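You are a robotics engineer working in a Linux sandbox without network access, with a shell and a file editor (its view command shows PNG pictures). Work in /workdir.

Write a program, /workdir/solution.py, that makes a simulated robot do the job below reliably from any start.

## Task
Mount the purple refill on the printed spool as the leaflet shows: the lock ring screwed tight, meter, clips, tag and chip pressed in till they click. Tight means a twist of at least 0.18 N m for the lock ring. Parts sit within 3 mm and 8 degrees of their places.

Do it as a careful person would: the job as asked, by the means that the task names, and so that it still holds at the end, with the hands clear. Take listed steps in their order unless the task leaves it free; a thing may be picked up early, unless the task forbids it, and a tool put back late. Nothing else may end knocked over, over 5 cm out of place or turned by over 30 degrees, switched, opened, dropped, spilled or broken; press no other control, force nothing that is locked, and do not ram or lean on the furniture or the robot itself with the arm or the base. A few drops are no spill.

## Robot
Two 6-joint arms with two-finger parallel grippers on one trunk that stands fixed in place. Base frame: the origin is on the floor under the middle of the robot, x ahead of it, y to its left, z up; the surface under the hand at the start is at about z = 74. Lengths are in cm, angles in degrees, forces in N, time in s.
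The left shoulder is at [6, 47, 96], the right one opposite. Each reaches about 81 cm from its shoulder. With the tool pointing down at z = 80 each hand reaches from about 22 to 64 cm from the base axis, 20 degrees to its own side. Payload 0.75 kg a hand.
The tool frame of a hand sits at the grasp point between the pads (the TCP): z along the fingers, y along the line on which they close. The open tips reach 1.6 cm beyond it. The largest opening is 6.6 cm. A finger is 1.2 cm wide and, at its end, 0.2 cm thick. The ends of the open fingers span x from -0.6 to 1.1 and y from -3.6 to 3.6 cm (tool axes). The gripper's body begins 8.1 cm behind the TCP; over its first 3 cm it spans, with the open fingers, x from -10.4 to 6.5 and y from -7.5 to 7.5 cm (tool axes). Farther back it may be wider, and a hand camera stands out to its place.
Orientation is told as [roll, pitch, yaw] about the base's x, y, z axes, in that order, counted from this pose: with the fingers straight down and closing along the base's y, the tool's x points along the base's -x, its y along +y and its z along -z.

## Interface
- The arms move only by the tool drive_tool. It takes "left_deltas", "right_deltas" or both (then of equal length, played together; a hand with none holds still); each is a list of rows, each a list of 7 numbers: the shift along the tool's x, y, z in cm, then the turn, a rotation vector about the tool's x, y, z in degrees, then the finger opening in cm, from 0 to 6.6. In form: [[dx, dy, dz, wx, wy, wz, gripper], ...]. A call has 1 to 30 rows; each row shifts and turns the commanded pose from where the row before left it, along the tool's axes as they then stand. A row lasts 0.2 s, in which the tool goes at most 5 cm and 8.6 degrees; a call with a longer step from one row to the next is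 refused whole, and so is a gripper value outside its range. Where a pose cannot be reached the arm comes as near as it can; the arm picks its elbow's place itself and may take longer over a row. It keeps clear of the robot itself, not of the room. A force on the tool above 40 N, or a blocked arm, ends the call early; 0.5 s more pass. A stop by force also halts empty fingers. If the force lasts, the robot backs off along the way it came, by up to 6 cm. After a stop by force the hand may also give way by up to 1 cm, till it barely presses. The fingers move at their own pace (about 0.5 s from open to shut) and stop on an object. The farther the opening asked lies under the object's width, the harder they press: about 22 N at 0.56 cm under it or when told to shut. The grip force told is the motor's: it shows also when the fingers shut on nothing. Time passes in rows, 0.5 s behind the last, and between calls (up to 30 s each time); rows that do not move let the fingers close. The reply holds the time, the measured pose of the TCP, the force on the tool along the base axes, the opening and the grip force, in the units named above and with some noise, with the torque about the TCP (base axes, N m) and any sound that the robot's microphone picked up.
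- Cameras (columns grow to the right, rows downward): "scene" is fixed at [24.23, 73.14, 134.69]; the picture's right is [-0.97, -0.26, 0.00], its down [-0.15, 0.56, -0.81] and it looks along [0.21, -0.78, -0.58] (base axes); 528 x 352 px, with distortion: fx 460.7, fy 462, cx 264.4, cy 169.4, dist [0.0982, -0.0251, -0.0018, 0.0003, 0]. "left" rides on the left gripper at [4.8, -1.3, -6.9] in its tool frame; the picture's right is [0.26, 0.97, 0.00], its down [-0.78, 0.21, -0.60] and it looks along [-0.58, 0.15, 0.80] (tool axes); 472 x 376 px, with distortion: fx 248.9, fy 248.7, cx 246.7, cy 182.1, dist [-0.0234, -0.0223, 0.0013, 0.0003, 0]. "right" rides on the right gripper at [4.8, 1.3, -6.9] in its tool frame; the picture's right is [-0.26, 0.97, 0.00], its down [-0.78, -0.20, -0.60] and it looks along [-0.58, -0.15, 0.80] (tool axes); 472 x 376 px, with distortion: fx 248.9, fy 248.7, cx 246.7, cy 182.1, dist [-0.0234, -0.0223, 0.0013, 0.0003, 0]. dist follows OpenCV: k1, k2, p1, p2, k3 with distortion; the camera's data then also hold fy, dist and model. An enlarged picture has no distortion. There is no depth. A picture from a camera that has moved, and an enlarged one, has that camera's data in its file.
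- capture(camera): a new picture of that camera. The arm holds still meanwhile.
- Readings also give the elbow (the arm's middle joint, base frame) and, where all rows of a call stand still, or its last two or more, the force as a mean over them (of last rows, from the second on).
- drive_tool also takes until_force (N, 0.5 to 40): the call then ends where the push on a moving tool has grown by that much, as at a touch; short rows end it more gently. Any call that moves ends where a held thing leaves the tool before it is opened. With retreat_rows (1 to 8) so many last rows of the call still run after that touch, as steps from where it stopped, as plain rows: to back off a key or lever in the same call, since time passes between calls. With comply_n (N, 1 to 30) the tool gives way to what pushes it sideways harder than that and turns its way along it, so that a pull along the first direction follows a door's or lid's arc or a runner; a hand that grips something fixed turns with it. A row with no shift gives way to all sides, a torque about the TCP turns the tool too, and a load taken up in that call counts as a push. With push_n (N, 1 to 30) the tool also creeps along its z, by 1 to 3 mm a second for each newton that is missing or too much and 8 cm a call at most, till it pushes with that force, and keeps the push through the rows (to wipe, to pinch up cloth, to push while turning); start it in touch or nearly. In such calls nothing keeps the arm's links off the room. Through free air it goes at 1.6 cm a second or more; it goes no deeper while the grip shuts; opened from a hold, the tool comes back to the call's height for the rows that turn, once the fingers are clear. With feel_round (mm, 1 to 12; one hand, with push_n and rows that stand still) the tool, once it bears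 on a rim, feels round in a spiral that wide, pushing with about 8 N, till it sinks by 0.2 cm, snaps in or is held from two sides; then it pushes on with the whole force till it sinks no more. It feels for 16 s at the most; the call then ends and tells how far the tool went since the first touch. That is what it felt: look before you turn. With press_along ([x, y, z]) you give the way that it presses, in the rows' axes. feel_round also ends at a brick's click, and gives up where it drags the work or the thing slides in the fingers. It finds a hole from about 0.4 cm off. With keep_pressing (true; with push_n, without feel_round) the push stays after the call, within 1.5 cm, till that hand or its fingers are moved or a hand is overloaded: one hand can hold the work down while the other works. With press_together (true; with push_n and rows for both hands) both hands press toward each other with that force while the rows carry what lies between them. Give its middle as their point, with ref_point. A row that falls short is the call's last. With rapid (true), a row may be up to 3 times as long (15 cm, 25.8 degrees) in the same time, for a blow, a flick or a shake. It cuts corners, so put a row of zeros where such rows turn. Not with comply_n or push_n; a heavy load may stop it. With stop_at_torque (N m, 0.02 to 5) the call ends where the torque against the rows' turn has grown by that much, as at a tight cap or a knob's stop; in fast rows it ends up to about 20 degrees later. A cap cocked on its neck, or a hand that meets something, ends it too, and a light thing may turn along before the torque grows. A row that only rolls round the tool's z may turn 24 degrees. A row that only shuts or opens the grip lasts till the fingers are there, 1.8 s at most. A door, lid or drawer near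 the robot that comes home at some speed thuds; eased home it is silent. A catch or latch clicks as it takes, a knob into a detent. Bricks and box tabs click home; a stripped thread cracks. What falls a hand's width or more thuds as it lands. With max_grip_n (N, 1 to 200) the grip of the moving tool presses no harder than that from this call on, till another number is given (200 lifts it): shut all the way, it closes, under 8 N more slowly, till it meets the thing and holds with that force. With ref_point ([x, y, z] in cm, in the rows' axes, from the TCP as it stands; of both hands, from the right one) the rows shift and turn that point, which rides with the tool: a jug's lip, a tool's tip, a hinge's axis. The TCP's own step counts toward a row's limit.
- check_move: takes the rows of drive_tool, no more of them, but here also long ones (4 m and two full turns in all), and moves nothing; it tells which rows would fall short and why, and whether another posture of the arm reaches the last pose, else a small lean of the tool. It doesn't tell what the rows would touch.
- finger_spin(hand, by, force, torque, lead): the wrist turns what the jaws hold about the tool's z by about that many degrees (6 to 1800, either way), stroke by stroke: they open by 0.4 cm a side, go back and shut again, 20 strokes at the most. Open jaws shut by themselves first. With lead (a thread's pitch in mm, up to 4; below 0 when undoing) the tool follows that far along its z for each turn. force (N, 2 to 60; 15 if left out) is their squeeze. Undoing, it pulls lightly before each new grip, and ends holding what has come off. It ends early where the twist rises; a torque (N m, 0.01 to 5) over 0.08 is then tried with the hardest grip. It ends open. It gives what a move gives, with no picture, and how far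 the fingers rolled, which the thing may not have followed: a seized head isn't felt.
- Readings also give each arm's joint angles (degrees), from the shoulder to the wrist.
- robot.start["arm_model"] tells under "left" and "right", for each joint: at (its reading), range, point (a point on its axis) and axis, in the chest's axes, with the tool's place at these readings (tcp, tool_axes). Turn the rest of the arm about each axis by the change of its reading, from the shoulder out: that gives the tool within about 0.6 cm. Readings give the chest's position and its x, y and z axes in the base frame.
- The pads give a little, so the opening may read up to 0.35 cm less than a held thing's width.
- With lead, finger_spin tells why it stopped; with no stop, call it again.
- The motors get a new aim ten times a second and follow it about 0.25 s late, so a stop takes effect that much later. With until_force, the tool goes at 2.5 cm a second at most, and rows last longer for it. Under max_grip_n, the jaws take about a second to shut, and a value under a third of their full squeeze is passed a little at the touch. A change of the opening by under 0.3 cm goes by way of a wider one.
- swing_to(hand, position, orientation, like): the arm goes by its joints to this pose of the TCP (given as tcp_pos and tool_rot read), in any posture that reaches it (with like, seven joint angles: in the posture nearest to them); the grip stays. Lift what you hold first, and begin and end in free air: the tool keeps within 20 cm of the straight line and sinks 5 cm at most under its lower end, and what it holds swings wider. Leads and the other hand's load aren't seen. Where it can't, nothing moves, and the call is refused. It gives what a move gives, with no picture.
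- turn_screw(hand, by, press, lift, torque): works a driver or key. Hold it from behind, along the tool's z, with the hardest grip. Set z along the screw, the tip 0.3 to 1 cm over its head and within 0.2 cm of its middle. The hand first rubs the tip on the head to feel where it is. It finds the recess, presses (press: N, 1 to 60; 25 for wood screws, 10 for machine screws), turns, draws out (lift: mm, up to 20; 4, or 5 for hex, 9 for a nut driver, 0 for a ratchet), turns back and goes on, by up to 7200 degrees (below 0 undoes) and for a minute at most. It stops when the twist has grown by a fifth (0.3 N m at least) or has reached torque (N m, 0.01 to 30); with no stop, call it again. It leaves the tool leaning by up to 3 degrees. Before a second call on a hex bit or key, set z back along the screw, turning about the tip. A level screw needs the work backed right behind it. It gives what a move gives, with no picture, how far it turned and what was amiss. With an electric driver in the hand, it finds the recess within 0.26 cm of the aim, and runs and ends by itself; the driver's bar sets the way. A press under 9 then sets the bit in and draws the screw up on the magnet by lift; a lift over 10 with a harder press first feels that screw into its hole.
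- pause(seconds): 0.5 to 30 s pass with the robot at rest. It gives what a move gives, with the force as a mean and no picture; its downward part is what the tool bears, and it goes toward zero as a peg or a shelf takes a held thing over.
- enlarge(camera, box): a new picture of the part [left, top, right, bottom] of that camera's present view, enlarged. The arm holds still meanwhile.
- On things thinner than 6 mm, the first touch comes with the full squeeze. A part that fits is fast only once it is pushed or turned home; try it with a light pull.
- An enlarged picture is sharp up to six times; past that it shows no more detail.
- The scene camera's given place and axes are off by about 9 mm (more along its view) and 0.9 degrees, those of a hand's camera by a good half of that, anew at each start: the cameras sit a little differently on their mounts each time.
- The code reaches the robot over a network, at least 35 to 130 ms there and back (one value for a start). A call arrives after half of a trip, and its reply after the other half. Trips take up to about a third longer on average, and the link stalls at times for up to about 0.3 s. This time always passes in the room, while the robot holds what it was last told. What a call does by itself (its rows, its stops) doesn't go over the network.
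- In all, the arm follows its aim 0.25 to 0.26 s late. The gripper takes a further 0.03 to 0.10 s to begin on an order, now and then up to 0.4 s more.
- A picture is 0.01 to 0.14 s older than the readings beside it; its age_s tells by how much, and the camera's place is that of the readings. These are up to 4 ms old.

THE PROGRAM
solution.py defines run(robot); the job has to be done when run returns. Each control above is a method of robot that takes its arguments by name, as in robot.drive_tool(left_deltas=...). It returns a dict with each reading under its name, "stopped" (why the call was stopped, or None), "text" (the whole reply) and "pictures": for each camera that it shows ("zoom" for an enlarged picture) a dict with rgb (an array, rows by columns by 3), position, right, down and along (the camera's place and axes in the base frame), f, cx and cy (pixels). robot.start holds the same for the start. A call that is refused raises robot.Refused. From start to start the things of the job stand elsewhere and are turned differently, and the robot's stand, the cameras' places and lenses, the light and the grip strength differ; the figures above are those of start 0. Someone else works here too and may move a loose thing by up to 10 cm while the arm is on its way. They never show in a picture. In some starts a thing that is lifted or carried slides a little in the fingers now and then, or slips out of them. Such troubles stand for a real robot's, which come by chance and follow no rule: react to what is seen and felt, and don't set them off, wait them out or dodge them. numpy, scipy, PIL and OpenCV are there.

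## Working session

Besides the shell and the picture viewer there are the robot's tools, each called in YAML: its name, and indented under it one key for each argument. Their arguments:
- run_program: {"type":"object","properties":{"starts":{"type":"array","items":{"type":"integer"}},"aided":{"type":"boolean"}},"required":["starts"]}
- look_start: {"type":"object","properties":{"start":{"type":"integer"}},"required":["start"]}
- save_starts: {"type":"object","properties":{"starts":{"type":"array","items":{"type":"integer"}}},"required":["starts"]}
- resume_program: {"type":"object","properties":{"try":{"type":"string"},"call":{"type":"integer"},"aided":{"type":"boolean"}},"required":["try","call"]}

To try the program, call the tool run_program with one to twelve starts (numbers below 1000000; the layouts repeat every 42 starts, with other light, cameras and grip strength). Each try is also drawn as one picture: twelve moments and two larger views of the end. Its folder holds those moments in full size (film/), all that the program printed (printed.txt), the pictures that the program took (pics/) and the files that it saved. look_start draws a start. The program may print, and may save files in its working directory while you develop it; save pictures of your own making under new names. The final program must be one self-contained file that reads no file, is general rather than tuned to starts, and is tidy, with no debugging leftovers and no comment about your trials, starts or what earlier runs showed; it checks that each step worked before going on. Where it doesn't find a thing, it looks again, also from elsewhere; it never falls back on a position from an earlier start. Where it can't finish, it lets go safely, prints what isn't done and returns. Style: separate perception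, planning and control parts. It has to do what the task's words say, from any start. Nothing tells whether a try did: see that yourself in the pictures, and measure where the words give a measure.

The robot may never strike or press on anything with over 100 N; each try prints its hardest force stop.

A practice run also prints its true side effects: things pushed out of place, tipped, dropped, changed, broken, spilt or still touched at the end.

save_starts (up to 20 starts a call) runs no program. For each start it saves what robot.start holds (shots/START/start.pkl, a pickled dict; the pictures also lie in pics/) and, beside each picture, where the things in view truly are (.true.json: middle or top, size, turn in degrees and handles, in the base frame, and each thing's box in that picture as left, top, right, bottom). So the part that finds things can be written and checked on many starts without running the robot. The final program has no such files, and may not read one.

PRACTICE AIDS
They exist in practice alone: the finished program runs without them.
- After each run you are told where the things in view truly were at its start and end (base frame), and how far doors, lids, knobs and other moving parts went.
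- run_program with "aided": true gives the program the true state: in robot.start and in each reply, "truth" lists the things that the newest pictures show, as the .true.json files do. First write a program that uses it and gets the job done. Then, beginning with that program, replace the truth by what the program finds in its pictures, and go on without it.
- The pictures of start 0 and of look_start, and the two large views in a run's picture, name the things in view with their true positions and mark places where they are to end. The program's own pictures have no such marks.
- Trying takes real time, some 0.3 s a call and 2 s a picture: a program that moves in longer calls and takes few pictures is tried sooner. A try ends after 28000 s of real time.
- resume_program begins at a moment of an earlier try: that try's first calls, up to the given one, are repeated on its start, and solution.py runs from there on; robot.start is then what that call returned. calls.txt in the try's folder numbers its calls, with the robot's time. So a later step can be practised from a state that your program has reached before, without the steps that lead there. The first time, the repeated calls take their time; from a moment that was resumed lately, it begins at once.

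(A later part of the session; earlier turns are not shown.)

```bash
cd /workdir && ls -la . src dev && wc -l src/*.py && cat dev/build.sh && cat src/10_geometry.py src/15_constants.py
```

```text
.:
total 100
drwxr-xr-x  8 agent agent  4096 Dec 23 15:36 .
drwxr-xr-x 22 root  root   4096 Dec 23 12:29 ..
drwxr-xr-x  2 agent agent  4096 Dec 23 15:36 dev
drwxr-xr-x  2 agent agent  4096 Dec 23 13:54 pics
drwxr-xr-x 38 agent agent  4096 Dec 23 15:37 runs
drwxr-xr-x 22 agent agent  4096 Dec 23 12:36 shots
-rw-r--r--  1 agent agent 61578 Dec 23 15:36 solution.py
drwxr-xr-x  2 agent agent  4096 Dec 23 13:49 src
drwxr-xr-x  3 agent agent  4096 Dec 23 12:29 start0

dev:
total 212
drwxr-xr-x 2 agent agent 4096 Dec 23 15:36 .
drwxr-xr-x 8 agent agent 4096 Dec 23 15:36 ..
-rwxr-xr-x 1 agent agent  175 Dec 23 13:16 build.sh
-rw-r--r-- 1 agent agent 2332 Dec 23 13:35 c1.py
-rw-r--r-- 1 agent agent 1797 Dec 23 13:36 c2.py
-rw-r--r-- 1 agent agent  943 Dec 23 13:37 c3.py
-rw-r--r-- 1 agent agent 9907 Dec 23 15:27 dev.py
-rw-r--r-- 1 agent agent  858 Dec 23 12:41 e1.py
-rw-r--r-- 1 agent agent 1393 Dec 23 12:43 e2.py
-rw-r--r-- 1 agent agent 1934 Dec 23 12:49 e3.py
-rw-r--r-- 1 agent agent  937 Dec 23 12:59 e4.py
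-rw-r--r-- 1 agent agent 1978 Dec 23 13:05 e5.py
-rw-r--r-- 1 agent agent 4138 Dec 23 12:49 explib.py
-rw-r--r-- 1 agent agent  644 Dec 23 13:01 f1.py
-rw-r--r-- 1 agent agent  718 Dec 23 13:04 f2.py
-rw-r--r-- 1 agent agent  684 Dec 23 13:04 f3.py
-rw-r--r-- 1 agent agent  501 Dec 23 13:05 f4.py
-rw-r--r-- 1 agent agent  786 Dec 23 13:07 f5.py
-rw-r--r-- 1 agent agent  573 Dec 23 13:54 j1.py
-rw-r--r-- 1 agent agent  576 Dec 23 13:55 j2.py
-rw-r--r-- 1 agent agent  823 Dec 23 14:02 j3.py
-rw-r--r-- 1 agent agent 1228 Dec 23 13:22 k1.py
-rw-r--r-- 1 agent agent  689 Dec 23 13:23 k2.py
-rw-r--r-- 1 agent agent  799 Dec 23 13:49 lib.py
-rw-r--r-- 1 agent agent 1506 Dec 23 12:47 m1.py
-rw-r--r-- 1 agent agent 2215 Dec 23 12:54 m2.py
-rw-r--r-- 1 agent agent 1691 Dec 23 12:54 m3.py
-rw-r--r-- 1 agent agent 1267 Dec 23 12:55 m4.py
-rw-r--r-- 1 agent agent 1778 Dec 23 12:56 m5.py
-rw-r--r-- 1 agent agent  740 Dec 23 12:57 m6.py
-rw-r--r-- 1 agent agent  863 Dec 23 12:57 m7.py
-rwxr-xr-x 1 agent agent   55 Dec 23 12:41 mk.sh
-rw-r--r-- 1 agent agent  840 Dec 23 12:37 mont.py
-rw-r--r-- 1 agent agent 1554 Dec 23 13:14 n1.py
-rw-r--r-- 1 agent agent 1253 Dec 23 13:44 p1.py
-rw-r--r-- 1 agent agent 4874 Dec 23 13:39 s1.py
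-rw-r--r-- 1 agent agent 8017 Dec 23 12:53 vis0.py
-rw-r--r-- 1 agent agent 1762 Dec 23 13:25 x1.py
-rw-r--r-- 1 agent agent 1109 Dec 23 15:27 x10.py
-rw-r--r-- 1 agent agent 3795 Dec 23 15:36 x11.py
-rw-r--r-- 1 agent agent 1308 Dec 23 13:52 x2.py
-rw-r--r-- 1 agent agent 1846 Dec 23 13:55 x3.py
-rw-r--r-- 1 agent agent  797 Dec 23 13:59 x4.py
-rw-r--r-- 1 agent agent 1778 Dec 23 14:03 x5.py
-rw-r--r-- 1 agent agent 1444 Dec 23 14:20 x6.py
-rw-r--r-- 1 agent agent 1250 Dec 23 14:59 x7.py
-rw-r--r-- 1 agent agent 1838 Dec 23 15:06 x8.py
-rw-r--r-- 1 agent agent 1390 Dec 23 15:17 x9.py

src:
total 72
drwxr-xr-x 2 agent agent  4096 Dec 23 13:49 .
drwxr-xr-x 8 agent agent  4096 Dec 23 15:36 ..
-rw-r--r-- 1 agent agent  5494 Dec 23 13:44 10_geometry.py
-rw-r--r-- 1 agent agent   606 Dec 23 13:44 15_constants.py
-rw-r--r-- 1 agent agent 11151 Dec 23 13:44 20_edges.py
-rw-r--r-- 1 agent agent  4756 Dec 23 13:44 25_models.py
-rw-r--r-- 1 agent agent  3000 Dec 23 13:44 30_calibration.py
-rw-r--r-- 1 agent agent  9390 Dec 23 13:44 40_planning.py
-rw-r--r-- 1 agent agent  7024 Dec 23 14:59 50_arm.py
-rw-r--r-- 1 agent agent  6455 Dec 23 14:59 70_handling.py
  157 src/10_geometry.py
   17 src/15_constants.py
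  239 src/20_edges.py
  109 src/25_models.py
   60 src/30_calibration.py
  184 src/40_planning.py
  135 src/50_arm.py
  144 src/70_handling.py
 1045 total
#!/bin/bash
# build.sh [extra files]: src/*.py plus extras -> solution.py
cd /workdir; cat src/*.py "$@" > solution.py; python -m py_compile solution.py && rm -rf __pycache__
from dataclasses import dataclass
from typing import Callable

import cv2
import numpy as np

HANDS = ("left", "right")


# ======================================================================
# Geometry. Lengths are in cm, poses are 4 x 4 matrices, angles in degrees
# except for joint angles and rotation vectors, which are in radians.
# ======================================================================

def pose(axes=np.eye(3), origin=(0, 0, 0)):
    matrix = np.eye(4)
    matrix[:3, :3], matrix[:3, 3] = axes, origin
    return matrix


def rotation(vector):
    return cv2.Rodrigues(np.asarray(vector, float))[0]


def rotation_vector(axes):
    return cv2.Rodrigues(np.ascontiguousarray(axes[:3, :3]))[0].ravel()


def turn(axis, angle):
    return pose(rotation(np.eye(3)["xyz".index(axis)] * np.radians(angle)))


def shift(x=0, y=0, z=0):
    return pose(origin=(x, y, z))


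def upright(x, y, z, yaw=0):
    return shift(x, y, z) @ turn("z", yaw)


def inverse(matrix):
    return pose(matrix[:3, :3].T, -matrix[:3, :3].T @ matrix[:3, 3])


def from_twist(twist):
    return pose(rotation(twist[3:]), twist[:3])


def to_twist(matrix):
    return np.r_[matrix[:3, 3], rotation_vector(matrix)]


def difference(a, b):
    """Shift and rotation vector from pose b to pose a, along the base axes."""
    return np.r_[a[:3, 3] - b[:3, 3], rotation_vector(a[:3, :3] @ b[:3, :3].T)]


def displaced(matrix, step):
    return pose(rotation(step[3:]) @ matrix[:3, :3], matrix[:3, 3] + step[:3])


def apply(matrix, points):
    return np.asarray(points, float) @ matrix[:3, :3].T + matrix[:3, 3]


def orthonormal(axes):
    left, _, right = np.linalg.svd(axes)
    return left @ right


def wrap(angle, period=360):
    return (angle + period / 2) % period - period / 2


def yaw_of(matrix):
    return np.degrees(np.arctan2(matrix[1, 0] - matrix[0, 1], matrix[0, 0] + matrix[1, 1]))


def lean_of(matrix):
    return np.degrees(np.arccos(np.clip(matrix[2, 2], -1, 1)))


def gap(a, b):
    """Distance between two poses, seen from above."""
    return np.hypot(*(a[:2, 3] - b[:2, 3]))


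def tool_down(heading, tilt=0):
    """The tool pointing down, its camera looking along the heading and its fingers tilted that way."""
    return turn("z", heading) @ turn("y", 180 - tilt)


class Chain:
    """Kinematics of one arm."""

    JOINTS = [0, 1, 3, 4, 5, 6]
    WRIST = 20.0
    STIFFNESS = np.array([43, 265, 227, 10, 37, 10])
    LEVER = np.array([1, 1, 1, WRIST, WRIST, WRIST])

    def __init__(self, start, hand):
        model = start["arm_model"][hand]
        chest = pose(orthonormal(np.transpose(start["chest axes"])), start["chest position"])
        self.rest = np.radians(model["at"])[self.JOINTS]
        self.limits = np.radians(model["range"])[self.JOINTS].T
        self.points = apply(chest, model["point"])[self.JOINTS]
        axes = np.array(model["axis"])[self.JOINTS] @ chest[:3, :3].T
        self.axes = axes / np.linalg.norm(axes, axis=1)[:, None]
        self.rest_tool = chest @ pose(orthonormal(np.transpose(model["tool_axes"])), model["tcp"])
        self.shoulder = self.points[1]

    def forward(self, joints, with_jacobian=False):
        frame, points, axes = np.eye(4), [], []
        for axis, point, angle in zip(self.axes, self.points, joints - self.rest):
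            points.append(apply(frame, point))
            axes.append(frame[:3, :3] @ axis)
            turned = rotation(axis * angle)
            frame = frame @ pose(turned, point - turned @ point)
        tool = frame @ self.rest_tool
        if not with_jacobian:
            return tool
        return tool, np.c_[np.cross(axes, tool[:3, 3] - np.array(points)), axes].T

    def solve(self, tool, seed):
        """The joint angles near the seed that give this tool pose, whether within their limits or not."""
        joints = np.array(seed, float)
        for _ in range(30):
            now, jacobian = self.forward(joints, True)
            error, jacobian = difference(tool, now) * self.LEVER, jacobian * self.LEVER[:, None]
            if np.abs(error).max() < 1e-3:
                break
            step = np.linalg.solve(jacobian.T @ jacobian + 0.05 * np.eye(6), jacobian.T @ error)
            joints += step * min(1, 0.4 / np.abs(step).max())
        return joints

    def path(self, first, last, count, start=None, end=None):
        """Tool poses along a straight line between two postures, turning as the joints do."""
        path = np.array([self.forward(joints) for joints in np.linspace(first, last, count + 1)])
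        start, end = path[0] if start is None else start, path[-1] if end is None else end
        path[:, :3, 3] = np.linspace(start[:3, 3], end[:3, 3], count + 1)
        return path

    def give(self, joints, force):
        """How far the soft joints give under this force on the tool (N along the base axes)."""
        return self.forward(joints, True)[1][:3].T @ force / 100 / self.STIFFNESS

    def to_wrist(self, tool):
        return apply(tool, [0, 0, -self.WRIST]) - self.shoulder

    def posture(self, tool):
        """The joint angles of the elbow-up posture for a tool that points roughly down."""
        side, wrist = np.sign(self.axes[0, 2]), self.to_wrist(tool)
        waist = side * np.arctan2(wrist[1], wrist[0])
        heading = np.arctan2(-tool[0, 1], tool[1, 1])
        joints = self.solve(tool, [waist, 0.5, 1.3, 0, 1.3, waist - side * heading])
        joints[5] = wrap(joints[5], 2 * np.pi)
        return joints


# ======================================================================
# The hand and the parts, measured in their own frames. A part's origin is
# the middle of its foot; the spool's x axis points through key and slot.
# ======================================================================

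WIDE_OPEN = 6.6
TIP = np.array([0.2, 0.0, 1.6])
FINGER_FACES = np.array([[0, -1, 0, 0.03], [0, 0, 1, 1.66], [1, 0, 0.25, 1.17], [-1, 0, 0.36, 0.95], [0, 1, 0.45, 0.95]])
EDGE_STRENGTH = 3.0

PLATE_RADIUS, PLATE_HEIGHT = 6.97, 0.35
HUB_HEIGHT, SHOULDER_HEIGHT = 7.1, 4.6

FULL_SPAN = 60.58
TRUNK_FRONT = 14.0
```

```bash
cd /workdir && cat src/20_edges.py src/25_models.py
```

```text
# ======================================================================
# Perception: pictures, and fitting a part's edges to them.
# An edge is an array of rows (point, tangent) in the part's frame; its
# colour channel is brighter on the left of the tangent.
# ======================================================================

def pale(rgb):
    return rgb.min(-1)


def green(rgb):
    return rgb[..., 1] - (rgb[..., 0] + rgb[..., 2]) / 2


def not_green(rgb):
    return -green(rgb)


def warm(rgb):
    return rgb[..., 0] - rgb[..., 2]


def violet(rgb):
    return rgb[..., 2] - rgb[..., 1]


def dark(rgb):
    return -rgb[..., 1]


class Picture:
    """An undistorted picture; a hand's picture knows its arm, whose calibration places the camera."""

    def __init__(self, data, arm=None):
        self.rgb = data["rgb"].astype(np.float32)
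        self.focal, self.centre = data["f"], np.array([data["cx"], data["cy"]])
        self.size = np.array(self.rgb.shape[1::-1])
        self.told = camera_pose(data)
        self.arm, self.channels = arm, {}
        self.fingers, self.in_the_way = (-1, 1) if arm else (), []
        if arm:
            self.joints = arm.chain.solve(self.told @ inverse(arm.told_mount), arm.joints)
            self.opening = arm.opening

    @property
    def camera(self):
        return self.arm.true_tool(self.joints) @ self.arm.mount if self.arm else self.told

    def channel(self, colour):
        if colour not in self.channels:
            self.channels[colour] = cv2.GaussianBlur(colour(self.rgb), (0, 0), 0.8)
        return self.channels[colour]

    def pixels(self, points):
        """Where points given in the camera's frame show."""
        return points[..., :2] / np.maximum(points[..., 2:], 0.1) * self.focal + self.centre

    def project(self, points):
        return self.pixels(apply(inverse(self.camera), points))

    def ground(self, pixels, height):
        """Where the rays through these pixels meet a level plane."""
        camera, flat = self.camera, (np.asarray(pixels, float) - self.centre) / self.focal
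        rays = np.concatenate([flat, np.ones_like(flat[..., :1])], -1) @ camera[:3, :3].T
        return camera[:3, 3] + rays * (height - camera[2, 3]) / np.minimum(rays[..., 2:], -1e-3)

    def holds(self, pixels, margin=3):
        return ((pixels >= margin) & (pixels < self.size - margin)).all(-1)

    def hides(self, points):
        """Which points, given in the camera's frame, lie behind the fingers or a thing in the way."""
        hidden = np.zeros(len(points), bool)
        for side in self.fingers:
            frame = shift(y=-side * self.opening / 2) @ self.arm.mount
            hidden |= behind_faces(frame[:3, 3], apply(frame, points), FINGER_FACES * [1, side, 1, 1])
        for frame, body in self.in_the_way:
            hidden |= behind_body(frame[:3, 3], apply(frame, points), body, 0.06)
        return hidden

    def behind(self, things):
        """This picture, with these things taken to hide what lies behind them."""
        self.in_the_way = [(inverse(thing.place) @ self.camera, thing.part.body) for thing in things]
        return self


def camera_pose(data):
    return pose(orthonormal(np.transpose([data["right"], data["down"], data["along"]])), data["position"])


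def behind_faces(eye, points, faces):
    """Which lines of sight pass through the convex body whose faces are rows (normal, offset)."""
    at_eye, at_points = faces[:, :3] @ eye - faces[:, 3], points @ faces[:, :3].T - faces[:, 3]
    share = at_eye / (at_eye - at_points + 1e-9)
    enters = np.where(at_points < at_eye, share, 0).max(1)
    leaves = np.where(at_points > at_eye, share, 1).min(1)
    return np.maximum(enters, 0) < np.minimum(leaves, 1)


def behind_body(eye, points, body, margin):
    """Which lines of sight pass through a body made of tubes (inner radius, outer radius, foot, top)."""
    hidden, sight = np.zeros(len(points), bool), eye - points
    nearest = -(points[:, :2] * sight[:, :2]).sum(1) / ((sight[:, :2] ** 2).sum(1) + 1e-9)
    for inner, outer, foot, top in body:
        enters, leaves = np.sort(np.clip(([[foot - margin], [top + margin]] - points[:, 2]) / sight[:, 2], 0, 1), 0)
        radii = [np.hypot(*(points + share[:, None] * sight)[:, :2].T)
                 for share in (enters, leaves, np.clip(nearest, enters, leaves))]
        hidden |= (leaves > enters) & (radii[2] < outer + margin) & (np.maximum(*radii[:2]) > inner - margin)
    return hidden


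def line(start, end, count=8):
    start, end = np.array(start, float), np.array(end, float)
    share = np.linspace(0.12, 0.88, count)[:, None]
    return np.c_[start + share * (end - start), np.tile((end - start) / np.linalg.norm(end - start), (count, 1))]


def arc(radius, z, start=0, end=360, count=60):
    angle = np.radians(start + (np.arange(count) + 0.5) * (end - start) / count)
    cos, sin, level = np.cos(angle), np.sin(angle), np.zeros(count)
    return np.c_[radius * cos, radius * sin, level + z, -sin, cos, level]


def rectangle(half_x, half_y, z, count=8):
    corners = [(half_x * i, half_y * j, z) for i, j in ((-1, -1), (1, -1), (1, 1), (-1, 1))]
    return np.concatenate([line(corners[k - 1], corners[k], count) for k in range(4)])


def flipped(edge):
    return edge * [1, 1, 1, -1, -1, -1]


def placed(frame, edge):
    return np.c_[apply(frame, edge[:, :3]), edge[:, 3:] @ frame[:3, :3].T]


def facing(edge, eye):
    """Where the wall under a level edge faces the eye."""
    return (eye[0] - edge[:, 0]) * edge[:, 4] - (eye[1] - edge[:, 1]) * edge[:, 3] > 0


def edges_in_view(picture, shape, seen):
    """For a shape at the pose `seen` in the camera's frame: channel, points, pixels and normals of its edges."""
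    eye = inverse(seen)[:3, 3]
    for colour, edge in shape.edges(eye):
        points = apply(seen, edge[:, :3])
        pixels = picture.pixels(points)
        along = picture.pixels(points + 0.01 * edge[:, 3:] @ seen[:3, :3].T) - pixels
        normals = np.c_[along[:, 1], -along[:, 0]] / (np.linalg.norm(along, axis=1)[:, None] + 1e-12)
        keep = picture.holds(pixels) & ~picture.hides(points) & ~behind_body(eye, edge[:, :3], shape.body, -0.08)
        if keep.any():
            yield colour, edge[keep, :3], pixels[keep], normals[keep]


def find_edges(image, pixels, normals, reach):
    """How far along each normal the image steps up most, and by how much."""
    offsets = np.arange(-reach - 1.5, reach + 1.51, 0.5)
    profile = 0
    for side in (-2, 0, 2):
        grid = pixels[:, None] + offsets[:, None] * normals[:, None] + side * normals[:, None, ::-1] * [1, -1]
        profile = profile + cv2.remap(image, grid.astype(np.float32), None, cv2.INTER_LINEAR,
                                      borderMode=cv2.BORDER_REPLICATE) / 3
    slope, offsets = profile[:, 2:] - profile[:, :-2], offsets[1:-1]
    best = np.argmax((slope * np.exp(-0.5 * (offsets / reach) ** 2))[:, 1:-1], 1) + 1
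    before, peak, after = (slope[np.arange(len(best)), best + k] for k in (-1, 0, 1))
    fine = 0.25 * np.clip((before - after) / (before - 2 * peak + after - 1e-9), -1, 1)
    return offsets[best] + fine, np.where((peak >= before) & (peak >= after), peak, 0)


def refine(pictures, shape, guess, spread, reaches=(0.3, 0.15, 0.08, 0.05, 0.05)):
    """Fit a part's pose to its edges, looking as far as `reaches` for each.

    `spread` is the trust in the guess: cm along and degrees about the part's axes.
    Returns the pose and the share of its edges that the pictures bear out.
    """
    stiffness = 1 / np.r_[spread[:3], np.radians(spread[3:])] ** 2
    cameras = [inverse(picture.camera) for picture in pictures]
    estimate, support = guess, 0.0
    for reach in reaches:
        rows, misses, scales, total = [], [], [], 0
        for picture, camera in zip(pictures, cameras):
            seen = camera @ estimate
            for colour, points, pixels, normals in edges_in_view(picture, shape, seen):
                inside = apply(seen, points)
                span = max(2.0, reach * picture.focal / inside[:, 2].mean())
                miss, strength = find_edges(picture.channel(colour), pixels, normals, span)
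                pull = np.c_[normals, -(normals * inside[:, :2]).sum(1) / inside[:, 2]] @ seen[:3, :3]
                pull *= picture.focal / inside[:, 2:]
                found = strength > EDGE_STRENGTH
                rows.append(np.c_[pull, np.cross(points, pull)][found])
                misses.append(miss[found])
                scales.append(np.full(found.sum(), max(0.5, span / 5)))
                total += len(points)
        if total < 8:
            return guess, 0.0
        rows, misses, scales = map(np.concatenate, (rows, misses, scales))
        drift, step = to_twist(inverse(guess) @ estimate), np.zeros(6)
        for _ in range(6):
            weights = 0.1 / (scales ** 2 + (misses - rows @ step) ** 2)
            step = np.linalg.solve(rows.T * weights @ rows + np.diag(stiffness),
                                   rows.T * weights @ misses - stiffness * drift)
        estimate = estimate @ from_twist(step)
        support = (np.abs(misses - rows @ step) < 2.5 * scales).sum() / total
    return estimate, support


def search(picture, shape, guess, reach, yaws=(0,), scales=(1,)):
    """The pose within `reach` across the view whose edges lie best on the picture's, and its score."""
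    camera = picture.camera
    start = inverse(camera) @ guess
    cell = max(2.0, reach * picture.focal / start[2, 3] / 22)
    half = int(reach * picture.focal / start[2, 3] / cell) + 1
    windows, best = {}, (guess, -1.0)
    for yaw in yaws:
        for scale in scales:
            seen = pose(start[:3, :3], start[:3, 3] * scale) @ turn("z", yaw)
            score, count = 0, 0
            for colour, _, pixels, normals in edges_in_view(picture, shape, seen):
                if colour not in windows:
                    windows[colour] = slope_windows(picture.channel(colour), cell, half)
                column, row = np.round((pixels + 0.5) / cell - 0.5).astype(int).T
                score = score + np.einsum("ncij,nc->ij", windows[colour][row, column], normals.astype(np.float32))
                count += len(pixels)
            if count > 8 and score.max() / count > best[1]:
                row, column = np.unravel_index(score.argmax(), score.shape)
                seen[:2, 3] += np.array([column - half, row - half]) * cell * seen[2, 3] / picture.focal
                best = camera @ seen, score.max() / count
    return best


def slope_windows(image, cell, half):
    """For each cell of the shrunk image, the directions of the slope in the cells around it."""
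    small = cv2.resize(cv2.GaussianBlur(image, (0, 0), 0.7 * cell), None, fx=1 / cell, fy=1 / cell,
                       interpolation=cv2.INTER_AREA)
    slopes = np.dstack(np.gradient(small)[::-1])
    slopes /= np.sqrt((slopes ** 2).sum(2, keepdims=True) + (1.5 * EDGE_STRENGTH) ** 2)
    slopes = np.pad(slopes, ((half, half + 1), (half, half + 1), (0, 0)))
    return np.lib.stride_tricks.sliding_window_view(slopes, (2 * half + 1, 2 * half + 1), (0, 1))


# ======================================================================
# Perception: the parts' shapes.
# ======================================================================

@dataclass(frozen=True, eq=False)
class Grip:
    """Where the fingertips take a part: at these headings, this far above its foot and beside its axis."""
    headings: tuple
    width: float
    height: float
    offset: float = 0.0


@dataclass(frozen=True, eq=False)
class Part:
    name: str
    edges: Callable          # the eye's place -> [(colour channel, edge)]
    body: tuple = ()         # tubes: (inner radius, outer radius, foot, top)
    symmetry: float = 360    # the turn after which it looks the same; 0 if it is round
    grips: tuple = ()

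    @property
    def radius(self):
        return max(tube[1] for tube in self.body)

    @property
    def height(self):
        return max(tube[3] for tube in self.body)


def plate_edges():
    z, edges = PLATE_HEIGHT, [arc(PLATE_RADIUS, PLATE_HEIGHT, count=90)]
    for start, end in ((-22, 22), (38, 72), (108, 142), (158, 202), (218, 245), (295, 322)):
        edges += [flipped(arc(5.57, z, start, end, 8)), arc(3.39, z, start + 5, end - 5, 5)]
    for angle, half in ((30, 0.6), (90, 1.1), (150, 0.6), (210, 0.6), (270, 1.8), (330, 0.6)):
        sides = np.r_[line([3.45, -half, z], [5.2, -half, z]), line([5.2, half, z], [3.45, half, z])]
        edges.append(placed(turn("z", angle), sides))
    return np.concatenate(edges)


def neck_edges():
    z = HUB_HEIGHT
    slot = np.r_[line([1.88, 0.54, z], [2.12, 0.54, z], 5), line([2.12, -0.54, z], [1.88, -0.54, z], 5)]
    return np.r_[arc(2.17, z, 17, 343, 44), flipped(arc(1.99, z, 18, 342, 44)), slot]


def lobed_edge(z, count=96):
    edge = arc(1, z, count=count)
    angle = 12 * np.arctan2(edge[:, 1], edge[:, 0])[:, None]
    outward, along = edge[:, :3] * [1, 1, 0], edge[:, 3:]
    return np.c_[outward * (2.88 + 0.082 * np.cos(angle)) + [0, 0, z], along - 0.34 * np.sin(angle) * outward]


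def fixed_edges(*edges):
    return lambda eye: edges


def block_edges(top_colour, side_colour, half_x, half_y, top, foot=0.0):
    upper, lower = rectangle(half_x, half_y, top, 12), rectangle(half_x, half_y, foot)
    return lambda eye: [(top_colour, upper), (side_colour, lower[facing(lower, eye)])]


def meter_edges(eye):
    rim = arc(2.23, 1.64)
    return [(pale, rectangle(1.3, 0.7, 1.73, 14)), (not_green, rim[~facing(rim, eye)])]


def fingertips(opening):
    """The inner edges of both fingertips, about the middle between them."""
    y = opening / 2
    edge = np.r_[line([-1.2, -y - 0.19, -2], [-0.5, -y, 0], 20), line([-0.5, -y, 0], [0.5, -y, 0], 20)]
    return Part("fingers", fixed_edges((dark, np.r_[edge, flipped(edge * [1, -1, 1, 1, -1, 1])])))


ANY_WAY, ALONG, ACROSS = tuple(range(0, 360, 15)), (0, 180), (90, 270)
PLATE_BODY = (0, PLATE_RADIUS, 0, PLATE_HEIGHT)

HUB = Part("hub", fixed_edges((pale, np.r_[plate_edges(), neck_edges()])),
           (PLATE_BODY, (1.9, 2.53, 0, SHOULDER_HEIGHT), (2.0, 2.2, 0, HUB_HEIGHT)), 360,
           (Grip(tuple(h for h in ANY_WAY if abs(wrap(h - 90, 180)) > 35), 4.45, 5.2),))
NECK = Part("neck", fixed_edges((pale, neck_edges())), HUB.body)
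COIL = Part("coil", fixed_edges((violet, arc(5.79, 4.13, count=90)), (warm, np.r_[arc(3.0, 4.13), flipped(arc(2.69, 4.13))])),
            ((2.7, 5.8, 0, 4.2),), 0, (Grip(ANY_WAY, 3.1, 2.7, 4.25), Grip(ANY_WAY, 3.1, 2.7, -4.25)))
FLANGE = Part("flange", fixed_edges((pale, np.r_[plate_edges(), arc(2.87, 1.09, 15, 345), flipped(arc(2.345, 1.09, 15, 345))])),
              ((2.35, PLATE_RADIUS, 0, PLATE_HEIGHT), (2.35, 2.87, 0, 1.15)), 360, (Grip(ANY_WAY, 5.75, 0.5),))
RING = Part("ring", fixed_edges((warm, np.r_[lobed_edge(1.17), flipped(arc(2.31, 1.12))])),
            ((2.3, 2.85, 0, 1.2),), 30, (Grip(tuple(range(0, 360, 30)), 5.9, 0.3),))
POD = Part("pod", fixed_edges((pale, np.r_[arc(1.85, 5.57), arc(1.85, 0.1)])),
           ((0, 1.85, 0, 5.7),), 0, (Grip(ANY_WAY, 3.7, 4.6),))
METER = Part("meter", meter_edges, ((0, 2.25, 0, 1.7),), 180, (Grip(ANY_WAY, 4.5, 1.0),))
CLIP = Part("clip", block_edges(green, green, 0.595, 0.99, 1.27), ((0, 1.1, 0, 1.3),), 180,
            (Grip(ALONG, 2.0, 0.4), Grip(ACROSS, 1.2, 0.4)))
TAG = Part("tag", block_edges(pale, not_green, 1.3, 0.7, 1.2), ((0, 1.4, 0, 1.2),), 180,
           (Grip(ALONG, 1.4, 0.55), Grip(ACROSS, 2.6, 0.55)))
CHIP = Part("chip", block_edges(violet, violet, 0.7, 0.7, 1.2, 0.06), ((0, 0.9, 0, 1.2),), 90,
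            (Grip(ALONG + ACROSS, 1.4, 0.55),))


@dataclass(eq=False)
class Thing:
    """A part where it was last seen."""
    part: Part
    place: np.ndarray

    @property
    def middle(self):
        return apply(self.place, [0, 0, self.part.height / 2])
```

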